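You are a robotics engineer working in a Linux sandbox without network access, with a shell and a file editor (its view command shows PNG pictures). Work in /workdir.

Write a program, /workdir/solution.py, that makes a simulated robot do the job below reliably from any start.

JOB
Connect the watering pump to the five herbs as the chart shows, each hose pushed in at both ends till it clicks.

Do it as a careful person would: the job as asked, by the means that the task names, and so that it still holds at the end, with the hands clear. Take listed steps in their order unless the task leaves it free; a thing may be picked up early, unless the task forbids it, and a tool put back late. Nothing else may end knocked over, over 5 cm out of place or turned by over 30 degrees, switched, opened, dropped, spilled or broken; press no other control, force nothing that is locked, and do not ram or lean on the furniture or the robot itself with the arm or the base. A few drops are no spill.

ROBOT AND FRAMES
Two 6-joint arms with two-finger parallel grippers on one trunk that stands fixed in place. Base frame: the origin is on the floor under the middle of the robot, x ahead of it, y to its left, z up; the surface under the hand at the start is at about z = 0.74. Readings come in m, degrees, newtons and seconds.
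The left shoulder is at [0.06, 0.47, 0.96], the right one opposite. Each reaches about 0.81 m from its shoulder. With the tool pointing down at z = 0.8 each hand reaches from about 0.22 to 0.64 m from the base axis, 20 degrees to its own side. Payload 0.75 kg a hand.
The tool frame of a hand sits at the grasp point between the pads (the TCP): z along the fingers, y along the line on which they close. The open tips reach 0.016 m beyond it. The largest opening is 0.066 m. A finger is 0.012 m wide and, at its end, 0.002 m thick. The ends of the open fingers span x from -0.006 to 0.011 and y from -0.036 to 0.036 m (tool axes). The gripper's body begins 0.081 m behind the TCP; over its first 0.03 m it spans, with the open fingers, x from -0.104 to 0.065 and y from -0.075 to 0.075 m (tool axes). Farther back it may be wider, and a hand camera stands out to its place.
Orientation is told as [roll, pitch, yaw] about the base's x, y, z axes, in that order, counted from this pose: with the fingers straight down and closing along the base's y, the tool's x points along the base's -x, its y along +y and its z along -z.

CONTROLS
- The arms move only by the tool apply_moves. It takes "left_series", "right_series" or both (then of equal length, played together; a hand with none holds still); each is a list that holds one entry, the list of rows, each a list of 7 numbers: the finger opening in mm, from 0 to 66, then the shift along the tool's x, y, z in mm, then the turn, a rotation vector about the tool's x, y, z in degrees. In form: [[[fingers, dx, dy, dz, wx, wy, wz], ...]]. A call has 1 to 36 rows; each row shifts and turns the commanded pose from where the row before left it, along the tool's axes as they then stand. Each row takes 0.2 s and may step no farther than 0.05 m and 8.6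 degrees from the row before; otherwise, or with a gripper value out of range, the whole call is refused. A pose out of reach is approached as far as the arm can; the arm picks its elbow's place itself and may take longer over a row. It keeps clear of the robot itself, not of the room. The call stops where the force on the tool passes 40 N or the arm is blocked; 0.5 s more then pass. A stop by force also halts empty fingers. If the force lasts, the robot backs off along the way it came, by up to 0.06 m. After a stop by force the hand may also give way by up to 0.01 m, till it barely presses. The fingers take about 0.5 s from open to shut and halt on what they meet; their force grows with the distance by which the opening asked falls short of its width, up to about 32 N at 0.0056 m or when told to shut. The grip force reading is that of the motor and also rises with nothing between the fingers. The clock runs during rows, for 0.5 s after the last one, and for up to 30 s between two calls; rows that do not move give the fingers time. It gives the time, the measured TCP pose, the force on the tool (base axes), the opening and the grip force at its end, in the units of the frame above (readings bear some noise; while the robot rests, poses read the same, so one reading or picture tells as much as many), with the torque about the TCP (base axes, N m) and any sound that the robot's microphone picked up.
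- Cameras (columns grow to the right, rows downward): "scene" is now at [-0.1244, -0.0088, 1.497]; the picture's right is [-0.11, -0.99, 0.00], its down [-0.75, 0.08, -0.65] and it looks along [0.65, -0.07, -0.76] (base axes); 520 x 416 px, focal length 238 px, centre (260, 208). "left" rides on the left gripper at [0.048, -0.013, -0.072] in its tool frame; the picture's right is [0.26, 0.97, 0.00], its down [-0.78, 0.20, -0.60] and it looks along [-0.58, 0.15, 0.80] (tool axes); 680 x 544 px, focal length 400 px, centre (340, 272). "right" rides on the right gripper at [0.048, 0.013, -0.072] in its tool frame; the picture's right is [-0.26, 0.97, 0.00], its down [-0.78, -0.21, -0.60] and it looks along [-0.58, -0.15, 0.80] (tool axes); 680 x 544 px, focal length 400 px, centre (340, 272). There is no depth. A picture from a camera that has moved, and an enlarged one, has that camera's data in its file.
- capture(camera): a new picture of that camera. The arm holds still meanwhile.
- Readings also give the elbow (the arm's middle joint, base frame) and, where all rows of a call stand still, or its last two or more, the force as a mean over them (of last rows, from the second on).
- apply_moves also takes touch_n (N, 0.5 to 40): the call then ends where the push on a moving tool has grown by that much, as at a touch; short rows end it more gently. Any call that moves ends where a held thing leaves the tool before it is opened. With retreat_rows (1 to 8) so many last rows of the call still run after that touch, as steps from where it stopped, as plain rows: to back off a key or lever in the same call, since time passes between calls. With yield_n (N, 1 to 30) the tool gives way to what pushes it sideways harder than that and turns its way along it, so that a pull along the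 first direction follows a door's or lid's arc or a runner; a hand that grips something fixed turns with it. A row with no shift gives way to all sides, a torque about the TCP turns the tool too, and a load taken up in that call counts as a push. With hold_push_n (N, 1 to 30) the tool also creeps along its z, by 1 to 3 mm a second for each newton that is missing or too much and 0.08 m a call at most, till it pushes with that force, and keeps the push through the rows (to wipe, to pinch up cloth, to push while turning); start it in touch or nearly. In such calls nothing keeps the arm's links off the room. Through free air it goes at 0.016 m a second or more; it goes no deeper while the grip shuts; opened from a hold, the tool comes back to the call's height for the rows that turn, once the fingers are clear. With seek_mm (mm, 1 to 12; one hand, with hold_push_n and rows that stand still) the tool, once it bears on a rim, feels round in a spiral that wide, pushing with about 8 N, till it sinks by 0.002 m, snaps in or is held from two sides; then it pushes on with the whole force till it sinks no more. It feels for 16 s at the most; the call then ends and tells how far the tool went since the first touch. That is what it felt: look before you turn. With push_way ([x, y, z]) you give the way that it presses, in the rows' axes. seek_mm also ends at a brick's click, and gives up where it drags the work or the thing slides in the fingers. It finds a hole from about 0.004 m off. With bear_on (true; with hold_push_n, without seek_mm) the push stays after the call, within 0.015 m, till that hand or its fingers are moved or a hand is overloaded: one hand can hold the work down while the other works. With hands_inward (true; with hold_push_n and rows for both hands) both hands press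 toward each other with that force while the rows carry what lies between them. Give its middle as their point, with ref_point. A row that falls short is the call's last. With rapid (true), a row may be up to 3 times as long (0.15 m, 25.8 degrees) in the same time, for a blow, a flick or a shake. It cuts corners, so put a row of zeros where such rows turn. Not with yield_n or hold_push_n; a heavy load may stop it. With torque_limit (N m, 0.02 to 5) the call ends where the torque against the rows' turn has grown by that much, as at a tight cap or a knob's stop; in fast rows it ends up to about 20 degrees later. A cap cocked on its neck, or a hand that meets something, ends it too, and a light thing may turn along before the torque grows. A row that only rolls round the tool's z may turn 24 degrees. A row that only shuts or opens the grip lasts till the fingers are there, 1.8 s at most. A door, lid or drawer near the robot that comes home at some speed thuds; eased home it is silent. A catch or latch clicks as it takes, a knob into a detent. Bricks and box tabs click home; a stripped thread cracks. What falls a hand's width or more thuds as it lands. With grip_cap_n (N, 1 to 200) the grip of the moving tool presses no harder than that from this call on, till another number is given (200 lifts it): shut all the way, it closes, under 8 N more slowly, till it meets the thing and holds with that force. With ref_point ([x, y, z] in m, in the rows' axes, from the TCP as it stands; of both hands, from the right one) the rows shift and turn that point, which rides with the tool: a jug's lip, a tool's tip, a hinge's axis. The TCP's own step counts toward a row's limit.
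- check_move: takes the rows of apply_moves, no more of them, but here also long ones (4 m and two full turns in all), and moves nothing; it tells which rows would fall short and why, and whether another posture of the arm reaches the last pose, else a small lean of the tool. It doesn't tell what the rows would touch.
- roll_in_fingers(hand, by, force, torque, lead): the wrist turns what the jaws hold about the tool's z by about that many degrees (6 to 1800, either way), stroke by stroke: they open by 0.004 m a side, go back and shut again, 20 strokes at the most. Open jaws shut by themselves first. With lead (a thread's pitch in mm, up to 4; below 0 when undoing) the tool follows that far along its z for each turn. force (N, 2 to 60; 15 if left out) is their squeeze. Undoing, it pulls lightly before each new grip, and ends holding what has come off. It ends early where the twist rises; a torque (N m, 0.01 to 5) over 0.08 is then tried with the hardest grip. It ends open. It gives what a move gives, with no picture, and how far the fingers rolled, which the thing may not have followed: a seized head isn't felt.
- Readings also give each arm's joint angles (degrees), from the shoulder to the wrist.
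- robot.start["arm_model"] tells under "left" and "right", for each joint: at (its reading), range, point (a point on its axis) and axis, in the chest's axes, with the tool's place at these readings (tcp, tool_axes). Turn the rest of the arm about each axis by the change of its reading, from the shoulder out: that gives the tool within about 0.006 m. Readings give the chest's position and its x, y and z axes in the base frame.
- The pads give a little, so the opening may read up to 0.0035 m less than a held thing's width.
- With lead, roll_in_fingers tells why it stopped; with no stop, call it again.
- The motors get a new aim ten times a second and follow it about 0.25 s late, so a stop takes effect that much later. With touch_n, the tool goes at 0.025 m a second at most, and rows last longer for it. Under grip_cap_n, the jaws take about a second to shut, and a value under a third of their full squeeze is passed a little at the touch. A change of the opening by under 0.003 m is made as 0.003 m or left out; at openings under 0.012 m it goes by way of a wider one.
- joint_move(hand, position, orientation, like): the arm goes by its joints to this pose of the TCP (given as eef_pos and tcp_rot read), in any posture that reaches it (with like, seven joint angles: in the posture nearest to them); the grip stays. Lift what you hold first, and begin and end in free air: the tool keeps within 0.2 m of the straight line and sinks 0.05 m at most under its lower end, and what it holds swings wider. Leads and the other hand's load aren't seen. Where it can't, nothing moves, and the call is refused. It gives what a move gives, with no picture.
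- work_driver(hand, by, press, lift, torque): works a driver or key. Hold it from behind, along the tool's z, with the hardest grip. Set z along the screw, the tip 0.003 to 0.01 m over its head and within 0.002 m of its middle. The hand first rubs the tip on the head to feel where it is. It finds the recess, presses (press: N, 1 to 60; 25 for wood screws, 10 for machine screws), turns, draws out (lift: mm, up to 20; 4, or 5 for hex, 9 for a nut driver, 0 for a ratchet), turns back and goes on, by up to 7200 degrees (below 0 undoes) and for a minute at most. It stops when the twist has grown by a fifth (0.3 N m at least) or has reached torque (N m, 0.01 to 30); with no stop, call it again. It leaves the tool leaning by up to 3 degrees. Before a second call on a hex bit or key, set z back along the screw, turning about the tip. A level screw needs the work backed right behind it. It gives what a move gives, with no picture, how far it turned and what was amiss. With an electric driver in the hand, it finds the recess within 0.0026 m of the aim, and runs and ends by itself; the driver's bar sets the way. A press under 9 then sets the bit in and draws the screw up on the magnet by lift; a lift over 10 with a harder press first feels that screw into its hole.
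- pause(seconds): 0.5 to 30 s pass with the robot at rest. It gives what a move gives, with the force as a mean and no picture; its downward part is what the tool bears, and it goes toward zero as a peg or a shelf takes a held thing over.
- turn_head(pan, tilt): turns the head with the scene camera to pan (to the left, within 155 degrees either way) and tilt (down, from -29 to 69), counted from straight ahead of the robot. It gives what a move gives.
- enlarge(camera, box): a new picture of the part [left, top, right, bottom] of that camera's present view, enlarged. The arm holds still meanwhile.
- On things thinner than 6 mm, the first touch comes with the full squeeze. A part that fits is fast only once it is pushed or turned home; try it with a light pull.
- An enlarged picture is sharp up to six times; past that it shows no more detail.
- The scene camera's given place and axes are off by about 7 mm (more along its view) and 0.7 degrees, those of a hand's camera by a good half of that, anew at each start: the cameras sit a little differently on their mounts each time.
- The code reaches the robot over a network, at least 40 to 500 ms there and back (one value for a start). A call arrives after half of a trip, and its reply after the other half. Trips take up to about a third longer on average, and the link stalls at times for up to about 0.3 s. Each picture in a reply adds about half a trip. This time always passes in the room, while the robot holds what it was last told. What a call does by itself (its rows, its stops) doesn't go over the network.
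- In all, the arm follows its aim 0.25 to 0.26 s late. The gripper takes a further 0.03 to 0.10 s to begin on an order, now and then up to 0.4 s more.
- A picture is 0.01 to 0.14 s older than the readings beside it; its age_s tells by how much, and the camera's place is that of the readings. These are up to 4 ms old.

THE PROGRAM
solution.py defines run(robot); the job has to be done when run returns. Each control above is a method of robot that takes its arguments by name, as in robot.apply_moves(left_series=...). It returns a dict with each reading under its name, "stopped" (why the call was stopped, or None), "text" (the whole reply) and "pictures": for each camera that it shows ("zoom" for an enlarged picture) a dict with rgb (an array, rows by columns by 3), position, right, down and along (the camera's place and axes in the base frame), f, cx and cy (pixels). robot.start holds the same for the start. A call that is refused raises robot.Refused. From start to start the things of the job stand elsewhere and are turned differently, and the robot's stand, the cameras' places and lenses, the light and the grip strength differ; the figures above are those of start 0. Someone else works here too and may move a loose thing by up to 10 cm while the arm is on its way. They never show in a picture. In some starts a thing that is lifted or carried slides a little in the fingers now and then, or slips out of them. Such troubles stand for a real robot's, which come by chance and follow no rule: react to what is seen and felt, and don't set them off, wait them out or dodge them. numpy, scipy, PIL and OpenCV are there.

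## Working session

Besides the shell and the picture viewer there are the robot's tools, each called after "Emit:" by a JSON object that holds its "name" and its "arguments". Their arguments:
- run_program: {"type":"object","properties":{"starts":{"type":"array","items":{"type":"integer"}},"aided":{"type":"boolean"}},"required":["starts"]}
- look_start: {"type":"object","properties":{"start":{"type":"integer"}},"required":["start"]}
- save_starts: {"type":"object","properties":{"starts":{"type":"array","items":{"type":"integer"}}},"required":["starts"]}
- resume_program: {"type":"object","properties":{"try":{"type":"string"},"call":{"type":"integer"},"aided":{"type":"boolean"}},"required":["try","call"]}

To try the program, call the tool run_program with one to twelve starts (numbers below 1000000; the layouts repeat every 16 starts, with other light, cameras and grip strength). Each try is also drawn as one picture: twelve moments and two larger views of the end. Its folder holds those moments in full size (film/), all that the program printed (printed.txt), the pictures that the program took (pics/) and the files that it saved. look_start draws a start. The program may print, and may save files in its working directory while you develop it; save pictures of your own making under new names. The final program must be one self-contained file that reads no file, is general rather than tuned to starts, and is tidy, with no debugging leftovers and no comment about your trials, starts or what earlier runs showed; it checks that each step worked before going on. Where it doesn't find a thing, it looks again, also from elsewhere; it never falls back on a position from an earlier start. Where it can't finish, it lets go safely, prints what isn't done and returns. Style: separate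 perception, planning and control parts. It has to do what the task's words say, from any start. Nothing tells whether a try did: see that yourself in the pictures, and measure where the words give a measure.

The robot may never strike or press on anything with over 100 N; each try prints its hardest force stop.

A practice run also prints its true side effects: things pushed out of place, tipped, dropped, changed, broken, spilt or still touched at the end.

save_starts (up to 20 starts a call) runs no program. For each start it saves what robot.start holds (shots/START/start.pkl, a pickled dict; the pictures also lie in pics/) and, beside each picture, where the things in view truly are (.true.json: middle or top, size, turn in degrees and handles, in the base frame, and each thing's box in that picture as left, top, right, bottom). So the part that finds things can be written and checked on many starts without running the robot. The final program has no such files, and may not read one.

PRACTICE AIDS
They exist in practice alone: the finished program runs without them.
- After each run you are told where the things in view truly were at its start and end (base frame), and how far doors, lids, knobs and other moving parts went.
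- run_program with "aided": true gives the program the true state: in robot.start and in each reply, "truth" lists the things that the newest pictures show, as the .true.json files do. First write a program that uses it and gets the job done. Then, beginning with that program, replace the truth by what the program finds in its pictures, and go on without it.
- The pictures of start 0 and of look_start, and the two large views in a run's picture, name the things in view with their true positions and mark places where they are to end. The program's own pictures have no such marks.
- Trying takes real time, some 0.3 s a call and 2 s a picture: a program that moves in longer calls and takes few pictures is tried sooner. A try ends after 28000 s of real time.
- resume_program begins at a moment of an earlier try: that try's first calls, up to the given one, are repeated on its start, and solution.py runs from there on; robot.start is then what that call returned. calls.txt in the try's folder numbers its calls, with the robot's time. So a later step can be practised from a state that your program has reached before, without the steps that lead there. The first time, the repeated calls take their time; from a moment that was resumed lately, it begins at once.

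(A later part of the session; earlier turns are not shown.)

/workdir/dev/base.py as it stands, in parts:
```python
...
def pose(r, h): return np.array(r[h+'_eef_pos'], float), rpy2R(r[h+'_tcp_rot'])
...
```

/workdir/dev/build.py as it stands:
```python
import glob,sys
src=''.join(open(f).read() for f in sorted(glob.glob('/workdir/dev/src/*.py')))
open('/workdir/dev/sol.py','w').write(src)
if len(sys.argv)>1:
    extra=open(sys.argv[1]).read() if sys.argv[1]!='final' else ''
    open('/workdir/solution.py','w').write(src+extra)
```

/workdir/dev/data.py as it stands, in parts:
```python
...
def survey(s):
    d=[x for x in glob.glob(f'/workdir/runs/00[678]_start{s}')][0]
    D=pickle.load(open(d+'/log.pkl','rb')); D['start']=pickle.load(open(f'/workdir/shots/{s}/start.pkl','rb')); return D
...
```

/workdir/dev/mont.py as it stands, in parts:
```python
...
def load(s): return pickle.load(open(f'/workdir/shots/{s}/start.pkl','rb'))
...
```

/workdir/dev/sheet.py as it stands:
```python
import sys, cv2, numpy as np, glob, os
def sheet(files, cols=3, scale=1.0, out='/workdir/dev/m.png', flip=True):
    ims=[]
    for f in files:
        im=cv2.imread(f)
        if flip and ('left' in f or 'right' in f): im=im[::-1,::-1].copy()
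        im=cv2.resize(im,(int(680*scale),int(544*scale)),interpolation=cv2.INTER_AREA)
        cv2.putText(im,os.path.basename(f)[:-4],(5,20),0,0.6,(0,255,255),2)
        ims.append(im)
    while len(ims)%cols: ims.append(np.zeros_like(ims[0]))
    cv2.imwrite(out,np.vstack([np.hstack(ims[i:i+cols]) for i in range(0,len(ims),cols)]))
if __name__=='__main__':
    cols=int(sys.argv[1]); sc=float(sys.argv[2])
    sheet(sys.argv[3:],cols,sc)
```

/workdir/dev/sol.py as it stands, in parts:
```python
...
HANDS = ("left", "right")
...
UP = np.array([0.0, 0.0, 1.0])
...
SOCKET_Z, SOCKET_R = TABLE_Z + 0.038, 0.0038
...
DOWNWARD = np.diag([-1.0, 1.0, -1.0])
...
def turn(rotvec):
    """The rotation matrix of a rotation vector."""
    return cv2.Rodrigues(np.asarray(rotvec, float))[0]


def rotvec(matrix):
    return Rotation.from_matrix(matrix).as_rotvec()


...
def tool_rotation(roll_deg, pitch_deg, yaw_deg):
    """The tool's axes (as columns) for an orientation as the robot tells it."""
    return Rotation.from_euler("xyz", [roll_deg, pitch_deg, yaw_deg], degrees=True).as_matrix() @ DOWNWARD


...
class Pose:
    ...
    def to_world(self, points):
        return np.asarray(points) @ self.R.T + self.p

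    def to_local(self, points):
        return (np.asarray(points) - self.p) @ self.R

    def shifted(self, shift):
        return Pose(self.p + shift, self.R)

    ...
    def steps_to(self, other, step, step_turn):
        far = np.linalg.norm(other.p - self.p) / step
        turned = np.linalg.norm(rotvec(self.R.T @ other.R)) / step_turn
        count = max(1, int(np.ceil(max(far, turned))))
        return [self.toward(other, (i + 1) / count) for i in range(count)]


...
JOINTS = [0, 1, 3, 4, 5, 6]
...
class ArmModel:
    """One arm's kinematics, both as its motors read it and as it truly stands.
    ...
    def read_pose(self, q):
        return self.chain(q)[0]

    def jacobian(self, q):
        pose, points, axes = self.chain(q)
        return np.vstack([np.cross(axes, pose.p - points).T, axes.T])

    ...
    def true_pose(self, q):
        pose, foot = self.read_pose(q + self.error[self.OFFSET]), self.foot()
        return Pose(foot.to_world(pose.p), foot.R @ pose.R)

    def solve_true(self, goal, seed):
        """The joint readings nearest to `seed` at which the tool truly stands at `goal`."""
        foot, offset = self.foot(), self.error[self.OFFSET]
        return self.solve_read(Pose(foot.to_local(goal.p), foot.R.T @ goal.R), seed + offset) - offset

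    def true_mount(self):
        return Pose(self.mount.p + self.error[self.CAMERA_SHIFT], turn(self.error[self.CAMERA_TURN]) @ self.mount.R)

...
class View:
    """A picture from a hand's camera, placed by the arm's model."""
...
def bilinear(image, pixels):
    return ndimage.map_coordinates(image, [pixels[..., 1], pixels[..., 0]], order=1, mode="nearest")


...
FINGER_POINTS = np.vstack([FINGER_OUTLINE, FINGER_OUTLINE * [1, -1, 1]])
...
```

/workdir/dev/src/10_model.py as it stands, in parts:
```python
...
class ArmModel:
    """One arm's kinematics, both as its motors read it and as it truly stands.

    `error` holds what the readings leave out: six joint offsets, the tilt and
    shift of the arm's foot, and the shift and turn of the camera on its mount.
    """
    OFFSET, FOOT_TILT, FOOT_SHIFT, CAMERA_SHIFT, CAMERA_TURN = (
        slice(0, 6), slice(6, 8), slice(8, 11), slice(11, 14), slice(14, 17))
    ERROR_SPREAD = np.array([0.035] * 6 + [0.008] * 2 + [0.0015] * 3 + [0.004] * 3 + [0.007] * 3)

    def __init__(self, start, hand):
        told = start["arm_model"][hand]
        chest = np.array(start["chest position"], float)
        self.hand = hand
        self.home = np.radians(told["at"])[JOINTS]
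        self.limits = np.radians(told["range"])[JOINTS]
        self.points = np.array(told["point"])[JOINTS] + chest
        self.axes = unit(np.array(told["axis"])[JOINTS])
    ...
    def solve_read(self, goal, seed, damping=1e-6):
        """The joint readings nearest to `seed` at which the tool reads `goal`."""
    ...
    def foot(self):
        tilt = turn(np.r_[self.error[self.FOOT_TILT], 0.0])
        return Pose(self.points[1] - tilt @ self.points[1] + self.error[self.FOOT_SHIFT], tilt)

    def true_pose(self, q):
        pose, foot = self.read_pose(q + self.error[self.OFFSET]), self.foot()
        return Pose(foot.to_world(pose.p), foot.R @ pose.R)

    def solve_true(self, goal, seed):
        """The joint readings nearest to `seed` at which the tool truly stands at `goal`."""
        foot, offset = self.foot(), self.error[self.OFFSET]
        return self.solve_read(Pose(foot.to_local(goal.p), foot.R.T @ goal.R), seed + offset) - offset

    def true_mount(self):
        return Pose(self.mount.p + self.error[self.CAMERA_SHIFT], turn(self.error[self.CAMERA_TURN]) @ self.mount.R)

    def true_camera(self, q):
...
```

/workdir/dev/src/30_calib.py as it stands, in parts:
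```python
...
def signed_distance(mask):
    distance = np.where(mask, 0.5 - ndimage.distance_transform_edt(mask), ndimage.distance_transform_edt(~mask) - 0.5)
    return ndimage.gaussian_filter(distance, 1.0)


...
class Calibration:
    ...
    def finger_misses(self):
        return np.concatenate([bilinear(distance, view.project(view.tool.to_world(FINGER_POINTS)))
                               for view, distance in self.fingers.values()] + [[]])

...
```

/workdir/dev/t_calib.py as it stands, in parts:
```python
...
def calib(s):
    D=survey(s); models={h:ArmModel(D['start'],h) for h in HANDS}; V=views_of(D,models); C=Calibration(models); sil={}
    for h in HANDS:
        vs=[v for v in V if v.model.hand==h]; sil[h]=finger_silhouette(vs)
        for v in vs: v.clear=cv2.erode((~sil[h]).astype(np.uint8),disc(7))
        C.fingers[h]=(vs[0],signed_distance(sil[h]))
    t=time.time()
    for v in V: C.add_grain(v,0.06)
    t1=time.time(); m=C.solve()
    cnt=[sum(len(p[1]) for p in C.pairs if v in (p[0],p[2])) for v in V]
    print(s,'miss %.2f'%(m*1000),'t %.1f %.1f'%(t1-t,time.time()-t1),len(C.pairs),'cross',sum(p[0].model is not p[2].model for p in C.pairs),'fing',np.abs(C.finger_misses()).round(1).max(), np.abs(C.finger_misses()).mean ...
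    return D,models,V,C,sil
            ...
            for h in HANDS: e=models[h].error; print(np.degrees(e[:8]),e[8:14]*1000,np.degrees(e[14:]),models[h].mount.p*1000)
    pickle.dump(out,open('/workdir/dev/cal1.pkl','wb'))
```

```bash
cd /workdir/dev && cat > t1.py <<'E'
from t_calib import *
c0=pickle.load(open('cal0.pkl','rb')); c1=pickle.load(open('cal1.pkl','rb'))
for s in (0,12):
  D=survey(s)
  for c in (c0,c1):
    for h in HANDS:
        m=ArmModel(D['start'],h); m.error=c[s][0][h]; M=m.true_mount(); L=M.to_local(FINGER_POINTS); uv=np.array([339.5,271.5])+400.5*L[:,:2]/L[:,2:]
        e=m.error
        print(s,h,bilinear(signed_distance(c[s][1][h]),uv),np.degrees(e[:6]),e[11:14]*1000,np.degrees(e[14:]))
print([ (e['pic']['f'],e['pic']['cx']) for e in survey(12)['log']][::8],[ (e['pic']['f'],e['pic']['cx']) for e in survey(0)['log']][::8])
E
python3 t1.py
```

```text
0 left [-2.47 -2.35 -0.11 -0.   -2.9  -3.4   2.14  2.68  3.52  4.16 -4.84 -5.75] [-0.39 -0.   -0.18 -1.09  1.35  3.31] [ 0.8  -1.72  6.45] [ 0.35 -0.27 -0.06]
0 right [-6.18 -5.74 -4.97 -5.34 -0.32 -0.27  2.64  2.89  4.18  4.38 -2.62 -2.88] [ 0.79  0.42  0.15 -0.37 -2.42  5.33] [ 2.78  2.92 -6.69] [-0.28 -0.35  0.06]
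0 left [-1.95 -1.86  0.24  0.44 -2.81 -3.29  1.98  2.57  2.88  3.3  -3.72 -4.4 ] [-0.39 -0.02 -0.17 -1.1   1.36  3.18] [ 0.64 -1.73  6.3 ] [ 0.37 -0.25 -0.19]
0 right [-5.46 -5.83 -3.62 -3.24 -2.4  -2.99  2.65  2.92  2.32  1.78 -0.24  0.02] [ 0.79  0.44  0.14 -0.37 -2.42  6.34] [ 2.95  2.16 -6.72] [-0.27 -0.34 -0.94]
12 left [ 5.1   5.32  2.98  3.02  1.24  1.72 -4.98 -5.08 -6.46 -6.94  5.57  6.8 ] [-0.3   0.42  0.24  0.87  0.45  1.08] [ 0.15 -4.14  4.57] [ 0.24 -0.26 -0.01]
12 right [ 3.26  3.41  4.15  4.69 -4.43 -5.78 -2.3  -2.51 -0.41 -0.76 -2.03 -2.27] [-0.43 -0.41  0.73  1.62 -0.62 -4.05] [-1.87  4.55 -1.09] [-0.06  0.01 -0.11]
12 left [ 4.48  5.05  0.47 -0.47  4.25  5.56 -4.95 -5.07 -4.15 -3.34  1.47  1.09] [-0.3   0.44  0.23  0.87  0.44  2.56] [ 0.68 -3.05  4.73] [ 0.22 -0.29  1.46]
12 right [ 2.69  3.18  3.06  3.41 -2.7  -3.62 -1.56 -1.81  0.13  0.21 -2.06 -2.37] [-0.43 -0.46  0.74  1.62 -0.61 -4.33] [-2.15  4.57 -1.29] [-0.1   0.05  0.17]
[(400.5, 340.0), (400.5, 340.0)] [(400.5, 340.0), (400.5, 340.0)]
```

```bash
cd /workdir && python3 - <<'E'
p='dev/src/10_model.py'; s=open(p).read()
s=s.replace('''    shift of the arm's foot, and the shift and turn of the camera on its mount.
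    """
    OFFSET, FOOT_TILT, FOOT_SHIFT, CAMERA_SHIFT, CAMERA_TURN = (
        slice(0, 6), slice(6, 8), slice(8, 11), slice(11, 14), slice(14, 17))
    ERROR_SPREAD = np.array([0.035] * 6 + [0.008] * 2 + [0.0015] * 3 + [0.004] * 3 + [0.007] * 3)
''','''    shift of the arm's foot, the shift and turn of the camera on its mount, and
    the shift of the fingers.
    """
    OFFSET, FOOT_TILT, FOOT_SHIFT, CAMERA_SHIFT, CAMERA_TURN, FINGER_SHIFT = (
        slice(0, 6), slice(6, 8), slice(8, 11), slice(11, 14), slice(14, 17), slice(17, 20))
    ERROR_SPREAD = np.array([0.035] * 6 + [0.008] * 2 + [0.0015] * 3 + [0.004] * 3 + [0.007] * 3 + [0.001] * 3)
''')
s=s.replace('''        return Pose(foot.to_world(pose.p), foot.R @ pose.R)
''','''        return Pose(foot.to_world(pose.to_world(self.error[self.FINGER_SHIFT])), foot.R @ pose.R)
''')
s=s.replace('''        return self.solve_read(Pose(foot.to_local(goal.p), foot.R.T @ goal.R), seed + offset) - offset
''','''        place = foot.to_local(goal.to_world(-self.error[self.FINGER_SHIFT]))
        return self.solve_read(Pose(place, foot.R.T @ goal.R), seed + offset) - offset
''')
s=s.replace('''        return Pose(self.mount.p + self.error[self.CAMERA_SHIFT], turn(self.error[self.CAMERA_TURN]) @ self.mount.R)
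''','''        place = self.mount.p + self.error[self.CAMERA_SHIFT] - self.error[self.FINGER_SHIFT]
        return Pose(place, turn(self.error[self.CAMERA_TURN]) @ self.mount.R)
''')
open(p,'w').write(s)
p='dev/t_calib.py'; s=open(p).read()
s=s.replace("np.abs(C.finger_misses()).mean().round(2))","np.abs(C.finger_misses()).mean().round(2),*[models[h].error[17:]*1000 for h in HANDS],*[np.degrees(models[h].error[14:17]) for h in HANDS])").replace("np.degrees(e[14:])","np.degrees(e[14:17])")
open(p,'w').write(s)
E
python3 dev/build.py && time OMP_NUM_THREADS=1 python3 dev/t_calib.py
```

```text
0 miss 0.42 t 9.1 3.1 67 cross 15 fing 0.3 0.11 [ 0.89 -0.6   0.14] [ 0.27 -1.35  0.8 ] [ 0.35 -0.27 -0.02] [-0.28 -0.35  0.16]
[-0.39 -0.   -0.18 -1.09  1.35  3.35  0.03  0.12] [ 0.01 -0.78 -0.2   0.8  -1.69  6.45] [ 0.35 -0.27 -0.02] [ 49.44 -13.23 -72.32]
[ 0.79  0.42  0.14 -0.37 -2.42  5.23 -0.17 -0.52] [-0.01  0.78  1.28  2.75  3.01 -6.69] [-0.28 -0.35  0.16] [ 48.74  11.87 -71.47]
1 miss 0.44 t 10.1 2.2 70 cross 16 fing 0.6 0.11 [-0.08 -0.68 -0.84] [-0.07 -0.29  0.16] [-0.    0.1  -0.34] [-0.18  0.25  0.02]
2 miss 0.41 t 9.5 2.2 67 cross 15 fing 0.2 0.1 [-0.29 -0.61 -0.33] [-0.48 -0.47  1.1 ] [-0.06  0.02  0.06] [-0.12 -0.13  0.18]
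3 miss 0.43 t 8.7 2.8 69 cross 16 fing 4.0 0.76 [-0.4   0.28 -0.24] [0.16 0.47 0.5 ] [-0.27 -0.   -0.28] [-0.21  0.24 -0.72]
4 miss 0.55 t 9.0 1.8 63 cross 10 fing 0.5 0.12 [ 0.58 -0.38 -0.37] [ 0.26 -0.67 -0.34] [ 0.17 -0.27 -0.08] [0.31 0.66 0.44]
5 miss 0.49 t 9.5 2.1 65 cross 14 fing 0.3 0.12 [-1.15 -0.54 -0.43] [-0.79  0.05  0.07] [-0.36 -0.15 -0.48] [-0.25  0.25  0.09]
6 miss 0.47 t 10.0 2.0 65 cross 13 fing 0.4 0.11 [ 0.08 -0.93 -0.78] [-0.67 -0.61  0.16] [0.17 0.43 0.05] [-0.31 -0.07 -0.  ]
7 miss 0.41 t 9.8 2.2 68 cross 16 fing 0.3 0.1 [-0.42 -0.25 -0.12] [-0.05 -0.08  0.59] [-0.08 -0.18 -0.3 ] [-0.1   0.03  0.36]
8 miss 0.40 t 9.0 2.0 65 cross 12 fing 0.5 0.17 [ 0.4   0.37 -0.04] [ 0.19 -0.45  0.32] [ 0.09  0.19 -0.74] [-0.3   0.48 -0.43]
9 miss 0.54 t 9.2 2.0 63 cross 11 fing 0.7 0.13 [ 0.4  -0.15 -0.  ] [-0.01 -0.73  0.36] [-0.2   0.21 -0.36] [-0.15  0.43  0.08]
10 miss 0.44 t 9.6 2.2 69 cross 16 fing 0.2 0.1 [-0.08 -0.7  -0.2 ] [-0.89 -0.67  0.23] [ 0.35  0.07 -0.01] [-0.31  0.14 -0.08]
11 miss 0.46 t 10.3 2.1 63 cross 11 fing 0.3 0.11 [-0.57  1.03 -0.72] [0.56 0.34 0.38] [-0.06  0.04 -0.28] [0.11 0.12 0.36]
12 miss 0.53 t 9.7 2.6 67 cross 15 fing 0.5 0.17 [-0.61  1.26 -0.45] [ 0.82  0.76 -0.07] [ 0.24 -0.26  0.05] [-0.06  0.01  0.01]
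13 miss 0.42 t 10.1 2.1 66 cross 13 fing 0.4 0.13 [0.07 0.65 0.05] [ 0.48 -0.09  0.29] [-0.12  0.44 -0.3 ] [0.1  0.33 0.71]
14 miss 0.46 t 10.2 2.0 61 cross 9 fing 0.4 0.13 [-0.44  0.66 -0.06] [0.04 0.65 0.6 ] [-0.39 -0.09 -0.14] [ 0.18 -0.39  0.32]
15 miss 0.44 t 9.2 2.1 62 cross 11 fing 0.4 0.14 [ 0.89 -0.74 -0.44] [-0.   -0.24  0.65] [-0.15 -0.14 -0.02] [-0.33 -0.12 -0.07]
real	3m11.413s
user	3m31.775s
sys	0m5.524s
```

```bash
cd /workdir && cat > dev/src/70_control.py <<'E'


# ================================================================ control

def pose_of(reading, hand):
    return Pose(np.array(reading[hand + "_eef_pos"], float), tool_rotation(*reading[hand + "_tcp_rot"]))


class Arm:
    """Brings one hand to true poses, in spite of its soft and sticky joints."""
    SLACK = np.radians([0.6, 1.6, 1.5, 1.0, 1.0, 1.0])
    CLOSE_ENOUGH = np.radians([0.05, 0.05, 0.07, 0.15, 0.15, 0.4])

    def __init__(self, robot, model):
        self.robot, self.model, self.hand = robot, model, model.hand
        self.command = pose_of(robot.start, self.hand)
        self.opening = 0.066
        self.bias = np.zeros(3)
        self.note(robot.start)

    def note(self, reading):
        self.reading = reading
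        self.angles = np.radians(reading[self.hand + "_joint angles"])[JOINTS]
        self.q = self.model.solve_read(pose_of(reading, self.hand).shifted(self.bias), self.angles, damping=1e-4)
        self.width = reading[self.hand + "_grip_width"]
        self.force = np.array(reading[self.hand + "_wrist_force"], float)

    @property
    def pose(self):
        return self.model.true_pose(self.q)

    def play(self, commands, rest=0, **options):
        """Send the command through these poses (as the motors read them)."""
        rows = []
        for command in commands:
            shift, turned = self.command.to_local(command.p), rotvec(self.command.R.T @ command.R)
            rows.append([1000 * self.opening, *(1000 * shift).tolist(), *np.degrees(turned).tolist()])
            self.command = command
        rows += [[1000 * self.opening] + [0.0] * 6] * rest
        for first in range(0, len(rows), 36):
            self.note(self.robot.apply_moves(**{self.hand + "_series": [rows[first:first + 36]]}, **options))
            if self.reading["stopped"]:
                break
        return self.reading["stopped"]

    def as_read(self, goal):
        return self.model.read_pose(self.model.solve_true(goal, self.q))

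    def move(self, goal, step=0.03, **options):
        return self.play(self.command.steps_to(self.as_read(goal), step, np.radians(8)), **options)

    def settle(self, goal, rounds=8, log=None):
        """Work each joint through its slack till the tool stands at the goal."""
        wanted = self.model.solve_true(goal, self.q)
        aim = self.model.solve_read(self.command, self.q)
        leaning = np.sign(aim - self.q)
        for _ in range(rounds):
            miss = wanted - self.q
            off = np.abs(miss) > self.CLOSE_ENOUGH
            if not off.any():
                break
            way, before = np.sign(miss), self.q
            aim = aim + off * (miss + way * np.where(way == leaning, 0.0, 0.7 * self.SLACK))
            self.play(self.command.steps_to(self.model.read_pose(aim), 0.006, np.radians(2)), rest=1)
            leaning = np.where(off, way, leaning)
            if log: log(np.degrees(wanted - self.q), np.degrees(aim - self.q), (goal.p - self.pose.p) * 1000)

    def grip(self, opening, rest=4, **options):
        self.opening = opening
        self.play([], rest=rest, **options)

    def look(self):
        view = View(self.model, self.robot.capture(camera=self.hand)["pictures"][self.hand], self.q)
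        self.bias = self.model.read_pose(view.q).p - pose_of(self.reading, self.hand).p
        self.q = view.q
        return view
E
cat > dev/mkexp.py <<'E'
# usage: mkexp.py exp.py start  -> solution.py = src + known calibration + experiment
import sys,pickle,glob,numpy as np
c=pickle.load(open('/workdir/dev/cal1.pkl','rb'))
src=''.join(open(f).read() for f in sorted(glob.glob('/workdir/dev/src/*.py')))
open('/workdir/dev/sol.py','w').write(src)
s=int(sys.argv[2])
pre='\n\nimport pickle\nnp.set_printoptions(precision=2,suppress=True,linewidth=200)\nERR='+repr({h:c[s][0][h].tolist() for h in ('left','right')})+'\n'
open('/workdir/solution.py','w').write(src+pre+open('/workdir/dev/explib.py').read()+open(sys.argv[1]).read())
E
cat > dev/explib.py <<'E'
def arms_of(robot):
    A={}
    for h in HANDS:
        m=ArmModel(robot.start,h); m.error=np.array(ERR[h]); A[h]=Arm(robot,m)
    return A
def rpy(R): return Rotation.from_matrix(R@DOWNWARD).as_euler('xyz',degrees=True)
def show(a,tag=''):
    r=a.reading; h=a.hand
    extra=[l for l in r['text'].split('\n') if not l.startswith(('left','right','chest','head','time'))]
    print(tag,'t',r['time'],'p',a.pose.p*1000,rpy(a.pose.R).round(1),'lag',((a.command.p-a.model.read_pose(a.q).p)*1000).round(1),'F',a.force,'w',a.width,r['stopped'],extra or '')
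def plugs(a,name):
    c=a.robot.capture(camera=a.hand)
    for t in c['truth']:
        if t['name'].startswith(name): print('   ',t['name'],t['centre'],t.get('yaw'),t.get('tilt'),t.get('corners',[''])[:2],{k:v for k,v in t.items() if k not in('name','centre','yaw','tilt','corners','size','foot_top_z','top_z','box')})
    return c
def hold_pose(centre,yaw,tilt,grasp=np.array([0.0035,0,0.008])):
    R=tool_rotation(0,-tilt,yaw); return Pose(np.array(centre)-R@grasp,R)
E
cat > dev/e1.py <<'E'
def run(robot):
    A=arms_of(robot); a=A['left']; b=A['right']
    b.move(Pose(np.array([0.3,-0.42,1.02]),tool_rotation(0,0,0)))
    c=np.array([0.392,0.248,0.748]); g=hold_pose(c,92,25)
    a.opening=0.04
    a.move(g.shifted(UP*0.1)); a.look(); show(a,'above')
    a.move(g.shifted(UP*0.025),step=0.015); show(a,'near'); a.settle(g.shifted(UP*0.02),log=print); plugs(a,'black')
    a.settle(g.shifted(UP*0.002),log=print); show(a,'down'); plugs(a,'black')
    a.grip(0.0); show(a,'shut'); plugs(a,'black')
    a.move(g.shifted(UP*0.08),step=0.015); show(a,'up'); plugs(a,'black')
    s=np.array([0.478,0.202,SOCKET_Z])
    pre=hold_pose(s-[0.045,0,0],1,25)
    a.move(pre.shifted([-0.03,0,0.04])); show(a,'pre0'); plugs(a,'black')
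    a.move(pre,step=0.01); a.settle(pre,log=print); show(a,'pre'); plugs(a,'black')
    # side view by the other hand
    b.move(Pose(np.array([0.40,0.03,0.86]),tool_rotation(0,-25,90)),step=0.03); show(b,'b'); plugs(b,'black')
E
python3 dev/mkexp.py dev/e1.py 0
```

```text
(no output)
```

Emit:
{"name": "run_program", "arguments": {"starts": [0], "aided": true}}

```text
start 0: the program ran to its end; ended at 61 s after 40 calls; force stops 0; side effects: hose black a is still touched; picture: runs/009_start0/film.png
truly, at the start (base frame, m): red hose middle [0.392, 0.049, 0.744]; red plug middle [0.351, 0.32, 0.748], turned 5.0 degrees; red plug middle [0.438, -0.221, 0.748], turned 19.0 degrees; blue hose middle [0.219, 0.039, 0.743]; blue plug middle [0.215, 0.318, 0.748], turned 16.0 degrees; blue plug middle [0.224, -0.239, 0.748], turned 34.0 degrees; yellow hose middle [0.319, -0.089, 0.743]; yellow plug middle [0.305, 0.189, 0.748], turned 18.0 degrees; yellow plug middle [0.333, -0.368, 0.748], turned 26.0 degrees; black hose middle [0.38, -0.028, 0.743]; black plug middle [0.392, 0.248, 0.748], turned 27.0 degrees; black plug middle [0.391, -0.304, 0.748], turned 19.0 degrees; green hose middle [0.252, -0.039, 0.743]; green plug middle [0.259, 0.24, 0.748], turned 17.0 degrees; green plug middle [0.245, -0.317, 0.748], turned 15.0 degrees
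truly, at the end (base frame, m): red hose middle [0.377, 0.049, 0.744]; red plug middle [0.349, 0.323, 0.748], turned 2.0 degrees; red plug middle [0.44, -0.221, 0.748], turned 12.0 degrees; blue hose middle [0.219, 0.039, 0.743]; blue plug middle [0.224, -0.239, 0.748], turned 34.0 degrees; yellow hose middle [0.319, -0.089, 0.743]; yellow plug middle [0.305, 0.189, 0.748], turned 18.0 degrees; yellow plug middle [0.333, -0.368, 0.748], turned 26.0 degrees; black hose middle [0.379, -0.018, 0.748]; black plug middle [0.444, 0.199, 0.775], turned 82.0 degrees; black plug middle [0.389, -0.294, 0.748], turned 1.0 degrees; green hose middle [0.252, -0.039, 0.743]; green plug middle [0.259, 0.24, 0.748], turned 17.0 degrees; green plug middle [0.245, -0.317, 0.748], turned 15.0 degrees; watering chart middle [0.792, -0.078, 0.873], turned -99.0 degrees
.389, -0.282, 0.748], [0.393, 0.225, 0.748]] {}
    black plug [0.392, 0.248, 0.748] 27.0 90 [''] {}
    black plug [0.391, -0.304, 0.748] 19.0 90 [''] {}
shut t 35.3 p [394.28 242.38 759.2 ] [ -1.  -24.5  91.1] lag [ 2.2 -0.2 -1.6] F [-2.8  2.7  2.9] w 0.0147 None 
    black hose [0.381, -0.028, 0.743] None None [[0.389, -0.282, 0.748], [0.396, 0.225, 0.748]] {}
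    black plug [0.396, 0.248, 0.748] 155.0 90 [''] {}
    black plug [0.391, -0.304, 0.748] 5.0 90 [''] {}
up t 37.9 p [386.03 248.09 828.82] [  1.3 -25.6  91.3] lag [ 6.  -0.4  7.9] F [-1.6  0.7 -3.1] w 0.0147 None 
    black hose [0.385, -0.013, 0.759] None None [[0.387, -0.266, 0.748], [0.388, 0.232, 0.818]] {}
    black plug [0.387, 0.254, 0.818] 154.0 91 [''] {}
    black plug [0.389, -0.289, 0.748] 4.0 90 [''] {}
pre0 t 41.7 p [401.5  199.47 823.2 ] [  0.3 -24.4   1. ] lag [1.3 2.5 3.5] F [ 3.2 -4.7 -3.2] w 0.0147 None 
    black hose [0.373, -0.02, 0.757] None None [[0.383, -0.271, 0.748], [0.391, 0.195, 0.812]] {}
    black plug [0.413, 0.195, 0.811] 89.0 90 [''] {}
    black plug [0.383, -0.294, 0.748] -179.0 90 [''] {}
[-0.21  0.01  0.09  0.45 -0.12 -0.34] [-0.45  0.61 -0.59 -0.95 -0.12  0.98] [-0.05  1.27 -0.73]
[ 0.08 -0.16 -0.04 -1.12 -0.09 -0.22] [-0.38  0.44  0.43 -1.37 -0.09  1.1 ] [ 1.88 -0.81  2.22]
[ 0.01 -0.12 -0.16  1.28 -0.02 -0.63] [ 0.05 -0.81  0.31 -0.79 -0.02  0.69] [-0.77 -1.64  0.83]
[-0.   -0.    0.34 -0.96 -0.02  0.8 ] [ 0.04 -0.81 -0.41 -1.04 -0.02  0.79] [-0.35  1.96 -0.86]
[-0.02  0.2  -0.26  0.41 -0.01 -0.54] [ 0.03 -0.6   0.39 -1.33 -0.01  0.95] [ 0.38 -0.93 -0.73]
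[-0.02  0.13 -0.03  0.03  0.15 -0.16] [ 0.02  0.65 -0.69 -0.6   0.15  0.1 ] [-0.21  0.77 -0.99]
[-0.04  0.02  0.04  0.25  0.29 -0.2 ] [-0.    0.67 -0.62 -0.38  0.29  0.05] [-0.62  1.37 -0.59]
[-0.07 -0.11  0.11 -0.67 -0.91  0.49] [-0.02  0.54 -0.55 -1.05  0.08  0.74] [ 1.74 -2.04  1.14]
pre t 55.3 p [431.05 204.04 785.59] [  0.8 -24.5   1. ] lag [ 3.2 -0.7 -1.1] F [-4.   2.7  2.6] w 0.0147 None 
    black hose [0.379, -0.018, 0.748] None None [[0.421, 0.199, 0.774], [0.382, 0.188, 0.767]] {}
    black plug [0.443, 0.199, 0.775] 84.0 90 [''] {}
    black plug [0.389, -0.294, 0.748] 1.0 90 [''] {}
b t 60.1 p [402.27  25.99 860.16] [  0.1 -24.6  89.1] lag [-2.2  4.  -0.1] F [-6.8 -7.9 -0.2] w 0.066 None 
    black hose [0.379, -0.018, 0.748] None None [[0.421, 0.199, 0.775], [0.383, 0.188, 0.767]] {}
    black plug [0.444, 0.199, 0.775] 82.0 90 [''] {}
    black plug [0.389, -0.294, 0.748] 1.0 90 [''] {}
```

```bash
cd /workdir && head -c 3000 runs/009_start0/printed.txt; python3 dev/sheet.py 3 0.72 $(ls runs/009_start0/pics/*.png | grep -v 000_)
```

```text
above t 6.0 p [386.55 246.48 858.1 ] [  0.7 -24.5  91.5] lag [ 5.5  1.3 -1.4] F [-3.   3.9  1.2] w 0.04 None 
near t 8.3 p [391.88 242.16 786.23] [  0.2 -24.1  91.6] lag [ 0.1  5.7 -4.6] F [-0.3 -0.8  2.2] w 0.04 None 
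[-0.09 -0.04 -0.26  0.4   0.53 -0.48] [-0.37  0.41  0.28 -0.39  0.21  0.18] [-0.4  -0.12  1.36]
[ 0.05 -0.11  0.41 -0.88 -0.81  0.63] [-0.31  0.35 -0.35 -0.57  0.11  0.11] [ 1.95  0.86 -0.73]
[ 0.04 -0.11 -0.22  0.61  0.44 -0.19] [ 0.15 -0.89  0.48 -0.66 -0.16  0.62] [-1.29 -1.42  1.44]
[-0.02 -0.06  0.36 -0.48 -0.59 -0.44] [ 0.08 -0.95 -0.21 -0.44 -0.05  0.37] [ 0.92  0.96 -0.95]
[-0.07  0.15 -0.4   0.58  0.72  0.12] [ 0.03 -0.79  0.44 -0.56 -0.03 -0.21] [-1.1  -0.22  0.46]
[-0.    0.08  0.19 -0.54 -0.65  0.51] [-0.39  0.4  -0.42 -0.39  0.02  0.18] [ 1.64  0.37 -1.44]
[ 0.05  0.03 -0.32  0.42  0.65 -0.27] [-0.34  0.43  0.31 -0.68 -0.03  0.61] [-1.09 -0.73  1.17]
[ 0.08 -0.07  0.38 -0.51 -0.63 -0.51] [-0.31  0.33 -0.35 -0.49  0.04  0.37] [ 0.63  0.45 -0.94]
    black hose [0.38, -0.028, 0.743] None None [[0.389, -0.282, 0.748], [0.393, 0.225, 0.748]] {}
    black plug [0.392, 0.248, 0.748] 27.0 90 [''] {}
    black plug [0.391, -0.304, 0.748] 19.0 90 [''] {}
[ 0.04  0.18 -0.35 -0.27  0.45  0.01] [ 0.15  0.51  0.35 -0.76 -0.21  0.09] [0.92 0.21 0.43]
[-0.09  0.   -0.04  0.25 -0.19 -0.04] [ 0.02  0.52 -0.75 -0.52  0.3   0.04] [ 0.29 -0.58 -0.33]
[ 0.1  -0.04  0.18 -0.61  0.34  0.04] [-0.3   0.47 -0.52 -0.43 -0.05  0.12] [-0.37  2.09  0.65]
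[-0.05 -0.08 -0.24  0.56 -0.5   0.03] [ 0.08  0.44  0.29 -0.57  0.14  0.11] [ 1.18 -3.25  0.13]
[ 0.13  0.12  0.21 -0.47  0.53  0.14] [ 0.25 -0.56 -0.55 -0.33 -0.02  0.22] [-1.77  2.67 -0.44]
[-0.07 -0.22  0.09  0.44 -0.74  0.13] [ 0.18  0.34  0.59 -0.59 -0.07  0.2 ] [ 0.78 -2.36  0.03]
[ 0.41  0.08 -0.2  -0.58  0.08  0.13] [ 0.17 -0.7   0.38 -0.47 -0.69  0.21] [ 0.57 -1.91  0.53]
[-0.53  0.03  0.16  0.73  0.7   0.14] [ 0.05  0.45 -0.51 -0.45 -0.07  0.22] [-2.07  4.52 -0.39]
down t 33.0 p [394.08 243.27 759.12] [ -0.9 -24.7  91. ] lag [ 2.4 -1.1 -1.5] F [-4.1  3.5  2. ] w 0.04 None 
    black hose [0.38, -0.028, 0.743] None None [[0.389, -0.282, 0.748], [0.393, 0.225, 0.748]] {}
    black plug [0.392, 0.248, 0.748] 27.0 90 [''] {}
    black plug [0.391, -0.304, 0.748] 19.0 90 [''] {}
shut t 35.3 p [394.28 242.38 759.2 ] [ -1.  -24.5  91.1] lag [ 2.2 -0.2 -1.6] F [-2.8  2.7  2.9] w 0.0147 None 
    black hose [0.381, -0.028, 0.743] None None [[0.389, -0.282, 0.748], [0.396, 0.225, 0.748]] {}
    black plug [0.396, 0.248, 0.748] 155.0 90 [''] {}
    black plug [0.391, -0.304, 0.748] 5.0 90 [''] {}
up t 37.9 p [386.03 248.09 828.82] [  1.3 -25.6  91.3] lag [ 6.  -0.4  7.9] F [-1.6  0.7 -3.1] w 0.0147 None 
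    black hose [0.385, -0.013, 0.759] None None [[0.387, -0.266, 0.748], [0.388, 0.232, 0.818]] {}
    black plug [0.387, 0.254, 0.818] 154.0 91 [''] {}
    black plug [0.389, -0.289, 0.748] 4.0 90 [''] {}
pre0 t 41.7 p [401.5  199.47 823.2 ] [  0.3 -24.4   1. ] lag [1.3 2.5 3.5] F [ 3.2 -4.7 -3.2] 
```

View /workdir/dev/m.png

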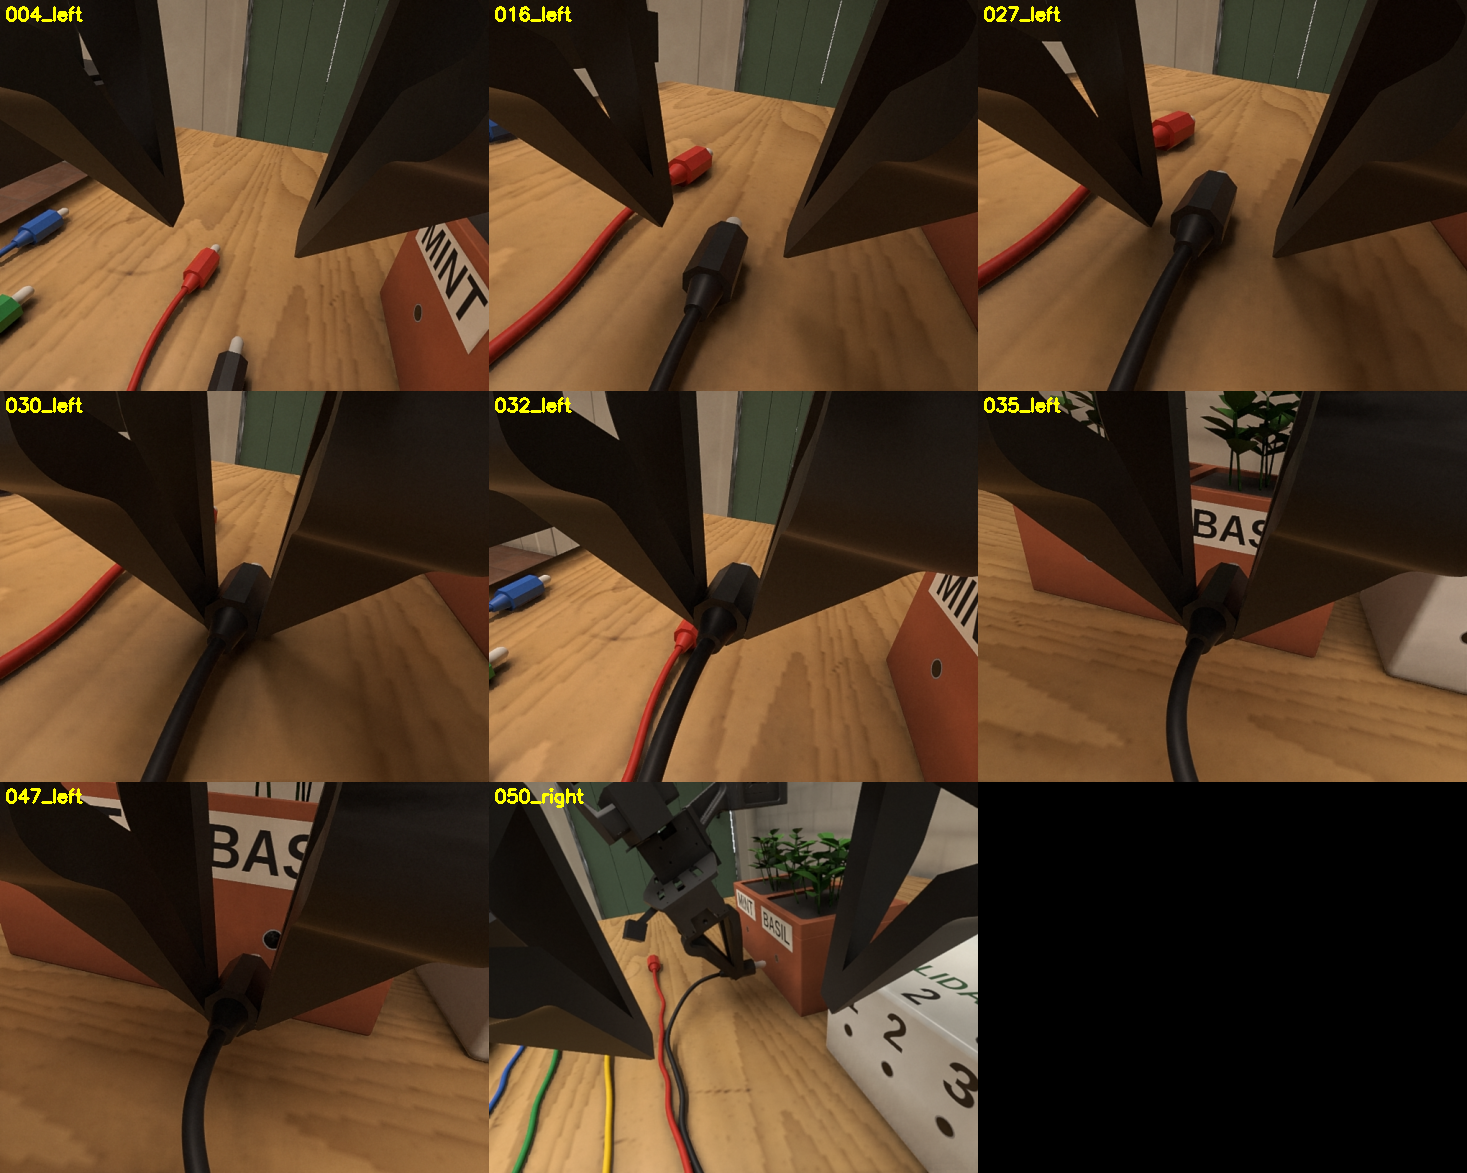

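```bash
cd /workdir && python3 - <<'E'
p='dev/src/70_control.py'; s=open(p).read()
a=s.index('    def settle('); b=s.index('    def grip(')
s=s[:a]+'''    def settle(self, goal, within=0.0007, rounds=8, log=None):
        """Work each joint through its slack till the tool stands at the goal."""
        wanted = self.model.solve_true(goal, self.q)
        aim = self.model.solve_read(self.command, self.q)
        lever = np.linalg.norm(self.model.jacobian(wanted)[:3], axis=0) + 0.02
        for _ in range(rounds):
            if np.linalg.norm(goal.p - self.pose.p) < within:
                break
            miss, before, lag = wanted - self.q, self.q, aim - self.q
            way = np.sign(miss) * (np.abs(miss) * lever > 0.35 * within)
            turning = way * self.leaning <= 0
            aim = aim + np.abs(way) * miss + way * turning * np.maximum(self.slack - self.taken_up, self.SLACK_STEP)
            self.play(self.command.steps_to(self.model.read_pose(aim), 0.006, np.radians(2)), rest=1)
            moved = way * (self.q - before) * lever > 0.00025
            spent = self.taken_up + way * (aim - self.q - lag)
            self.slack = np.where(turning & moved, np.clip(0.85 * spent, 0, 6 * self.SLACK_STEP), self.slack)
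            self.taken_up = np.where(moved, 0, np.where(turning & (way != 0), spent, self.taken_up))
            self.leaning = np.where(moved, way, self.leaning)
            if log: log(np.degrees(wanted - self.q), np.degrees(aim - self.q), (goal.p - self.pose.p) * 1000, np.degrees(self.slack))

'''+s[b:]
s=s.replace('''    SLACK = np.radians([0.6, 1.6, 1.5, 1.0, 1.0, 1.0])
    CLOSE_ENOUGH = np.radians([0.05, 0.05, 0.07, 0.15, 0.15, 0.4])
''','''    SLACK_STEP = np.radians([0.1, 0.3, 0.2, 0.05, 0.05, 0.05])
''')
s=s.replace("        self.bias = np.zeros(3)\n","        self.bias = np.zeros(3)\n        self.slack, self.taken_up, self.leaning = 2 * self.SLACK_STEP, np.zeros(6), np.zeros(6)\n")
s=s.replace('''        return self.play(self.command.steps_to(self.as_read(goal), step, np.radians(8)), **options)
''','''        path = self.command.steps_to(self.as_read(goal), step, np.radians(8))
        last = self.model.solve_read(path[-1], self.q) - self.model.solve_read(([self.command] + path)[-2], self.q)
        self.leaning, self.taken_up = np.sign(last), np.zeros(6)
        return self.play(path, **options)
''')
open(p,'w').write(s)
E
cat >> dev/explib.py <<'E'
def tplug(a,name,near):
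    c=a.robot.capture(camera=a.hand)
    L=[t for t in c['truth'] if t['name']==name+' plug']
    t=min(L,key=lambda t:np.linalg.norm(np.array(t['centre'])-near)); return np.array(t['centre']),t
E
cat > dev/e1.py <<'E'
def run(robot):
    A=arms_of(robot); a=A['left']; b=A['right']
    b.move(Pose(np.array([0.3,-0.42,1.02]),tool_rotation(0,0,0)))
    e=np.array([-0.001,0.0045,0])
    c=np.array([0.392,0.248,0.748])+e; g=hold_pose(c-[0,0.003,0],92,25)
    a.opening=0.04
    a.move(g.shifted(UP*0.1)); a.look()
    a.move(g.shifted(UP*0.025),step=0.015); a.settle(g.shifted(UP*0.02),log=print)
    a.settle(g.shifted(UP*0.001),log=print); show(a,'down')
    a.grip(0.0)
    a.move(g.shifted(UP*0.08),step=0.015)
    s=np.array([0.478,0.202,SOCKET_Z])
    pre=hold_pose(s+e-[0.045,0,0],1,25)
    a.move(pre.shifted([-0.03,0,0.04]))
    b.move(Pose(np.array([0.42,0.05,0.83]),tool_rotation(0,-35,90)),step=0.03)
    a.move(pre,step=0.01); a.settle(pre,log=print); show(a,'pre'); p,t=tplug(a,'black',s); print(p)
    pre=a.pose.shifted(s-[0.032,0,0]-p); a.settle(pre,log=print); show(a,'pre'); p,t=tplug(a,'black',s); print(p)
    for i in range(14):
        a.play([a.command.shifted([0.003,0,0])],rest=1); show(a,i); p,t=tplug(b,'black',s); print('    ',p*1000,t['yaw'],t['tilt'])
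E
python3 dev/mkexp.py dev/e1.py 0
```

```text
(no output)
```

Emit:
{"name": "run_program", "arguments": {"starts": [0], "aided": true}}

```text
start 0: the program ran to its end; ended at 79 s after 62 calls; force stops 0; side effects: hose black a is still touched; picture: runs/010_start0/film.png
truly, at the start (base frame, m): red hose middle [0.392, 0.049, 0.744]; red plug middle [0.351, 0.32, 0.748], turned 5.0 degrees; red plug middle [0.438, -0.221, 0.748], turned 19.0 degrees; blue hose middle [0.219, 0.039, 0.743]; blue plug middle [0.215, 0.318, 0.748], turned 16.0 degrees; blue plug middle [0.224, -0.239, 0.748], turned 34.0 degrees; yellow hose middle [0.319, -0.089, 0.743]; yellow plug middle [0.305, 0.189, 0.748], turned 18.0 degrees; yellow plug middle [0.333, -0.368, 0.748], turned 26.0 degrees; black hose middle [0.38, -0.028, 0.743]; black plug middle [0.392, 0.248, 0.748], turned 27.0 degrees; black plug middle [0.391, -0.304, 0.748], turned 19.0 degrees; green hose middle [0.252, -0.039, 0.743]; green plug middle [0.259, 0.24, 0.748], turned 17.0 degrees; green plug middle [0.245, -0.317, 0.748], turned 15.0 degrees
truly, at the end (base frame, m): red hose middle [0.37, 0.047, 0.744]; red plug middle [0.348, 0.323, 0.748], turned -1.0 degrees; red plug middle [0.441, -0.219, 0.748], turned 19.0 degrees; blue hose middle [0.219, 0.039, 0.743]; blue plug middle [0.215, 0.318, 0.748], turned 16.0 degrees; blue plug middle [0.224, -0.239, 0.748], turned 34.0 degrees; yellow hose middle [0.319, -0.089, 0.743]; yellow plug middle [0.305, 0.189, 0.748], turned 18.0 degrees; yellow plug middle [0.333, -0.368, 0.748], turned 26.0 degrees; black hose middle [0.377, -0.016, 0.746]; black plug middle [0.455, 0.192, 0.764], turned 110.0 degrees;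 black plug middle [0.389, -0.29, 0.748], turned 0.0 degrees; green hose middle [0.252, -0.039, 0.743]; green plug middle [0.259, 0.24, 0.748], turned 17.0 degrees; green plug middle [0.245, -0.317, 0.748], turned 15.0 degrees; watering chart middle [0.792, -0.078, 0.873], turned -99.0 degrees
pre t 50.8 p [431.21 206.5  786.73] [  0.  -24.8   1.3] lag [ 2.  -0.7  4. ] F [ 2.2 -1.9 -2.6] w 0.0147 None 
[0.43 0.2  0.78]
[-0.06  0.3  -0.3   0.2   0.45  0.04] [-0.36  0.63 -0.71 -1.22  0.22  0.83] [ 0.47  0.98 -1.38] [0.29 1.   0.87 0.   0.3  0.05]
[ 0.08  0.   -0.02  0.1   0.03  0.16] [-0.29  0.63 -0.74 -1.13  0.25  0.95] [-0.4  -0.53 -0.01] [0.29 1.   0.87 0.   0.3  0.05]
pre t 54.2 p [442.62 207.04 788.73] [  0.1 -24.9   1.2] lag [ 5.1  1.1 -1.1] F [-4.6  3.8  2.4] w 0.0147 None 
[0.45 0.2  0.78]
0 t 56.0 p [445.4  207.16 789.03] [  0.  -25.    1.6] lag [ 5.3  1.  -1.4] F [-4.2  4.3  1.7] w 0.0147 None 
     [449. 202. 778.] 56.0 90
1 t 57.7 p [449.24 207.1  788.8 ] [  0.1 -25.    1.5] lag [ 4.4  1.1 -1.2] F [-5.4  4.1  2.1] w 0.0147 None 
     [453. 202. 778.] 65.0 90
2 t 59.4 p [451.   207.02 788.48] [  0.1 -24.8   1.5] lag [ 5.6  1.2 -0.9] F [-3.8  3.6  1.1] w 0.0147 None 
     [455. 202. 778.] 86.0 90
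3 t 61.1 p [451.56 206.64 788.27] [  0.3 -24.6   1.4] lag [ 8.   1.6 -0.7] F [-6.5  4.5  2.4] w 0.0147 None 
     [455. 202. 778.] 111.0 90
4 t 62.9 p [451.74 206.04 787.17] [  0.4 -24.4   1.3] lag [10.8  2.2  0.4] F [-9.3  4.8  2.8] w 0.0147 None 
     [455. 201. 777.] 124.0 90
5 t 64.6 p [452.01 205.25 785.56] [  0.5 -24.1   1.1] lag [13.5  3.   2. ] F [-12.4   5.9   4.8] w 0.0147 None 
     [455. 200. 775.] 133.0 89
6 t 66.4 p [451.99 203.96 783.86] [  0.7 -23.8   0.9] lag [16.5  4.3  3.7] F [-15.5   5.1   5. ] w 0.0147 None 
     [455. 199. 774.] 139.0 89
7 t 68.1 p [451.95 202.97 782.74] [  0.8 -23.5   0.6] lag [19.5  5.3  4.8] F [-18.1   7.5   5.6] w 0.0147 None 
     [455. 198. 773.] 140.0 89
8 t 69.8 p [452.33 201.68 781.35] [  1.  -23.2   0.5] lag [22.1  6.6  6.2] F [-20.6   9.    5.9] w 0.0147 None 
     [455. 197. 771.] 137.0 89
9 t 71.5 p [452.39 200.69 779.95] [  1.2 -22.8   0.3] lag [25.   7.6  7.6] F [-22.4   8.1   7.1] w 0.0147 None 
     [455. 196. 769.] 140.0 89
10 t 73.2 p [452.47 199.6  778.15] [  1.5 -22.5   0.1] lag [27.9  8.7  9.4] F [-25.1   8.9   6.4] w 0.0147 None 
     [455. 195. 768.] 141.0 88
11 t 74.9 p [452.54 198.71 777.15] [  1.6 -22.2  -0.1] lag [30.8  9.6 10.4] F [-27.5   9.2   8.5] w 0.0147 None 
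     [455. 194. 767.] 142.0 88
12 t 76.7 p [452.91 197.92 776.04] [  1.7 -22.   -0.4] lag [33.4 10.4 11.5] F [-27.8   9.    6.5] w 0.0147 None 
     [455. 193. 766.] 136.0 88
13 t 78.4 p [452.99 196.82 774.24] [  1.8 -21.7  -0.5] lag [36.3 11.5 13.3] F [-30.5  11.2   7.8] w 0.0147 None 
     [455. 192. 764.] 110.0 90
```

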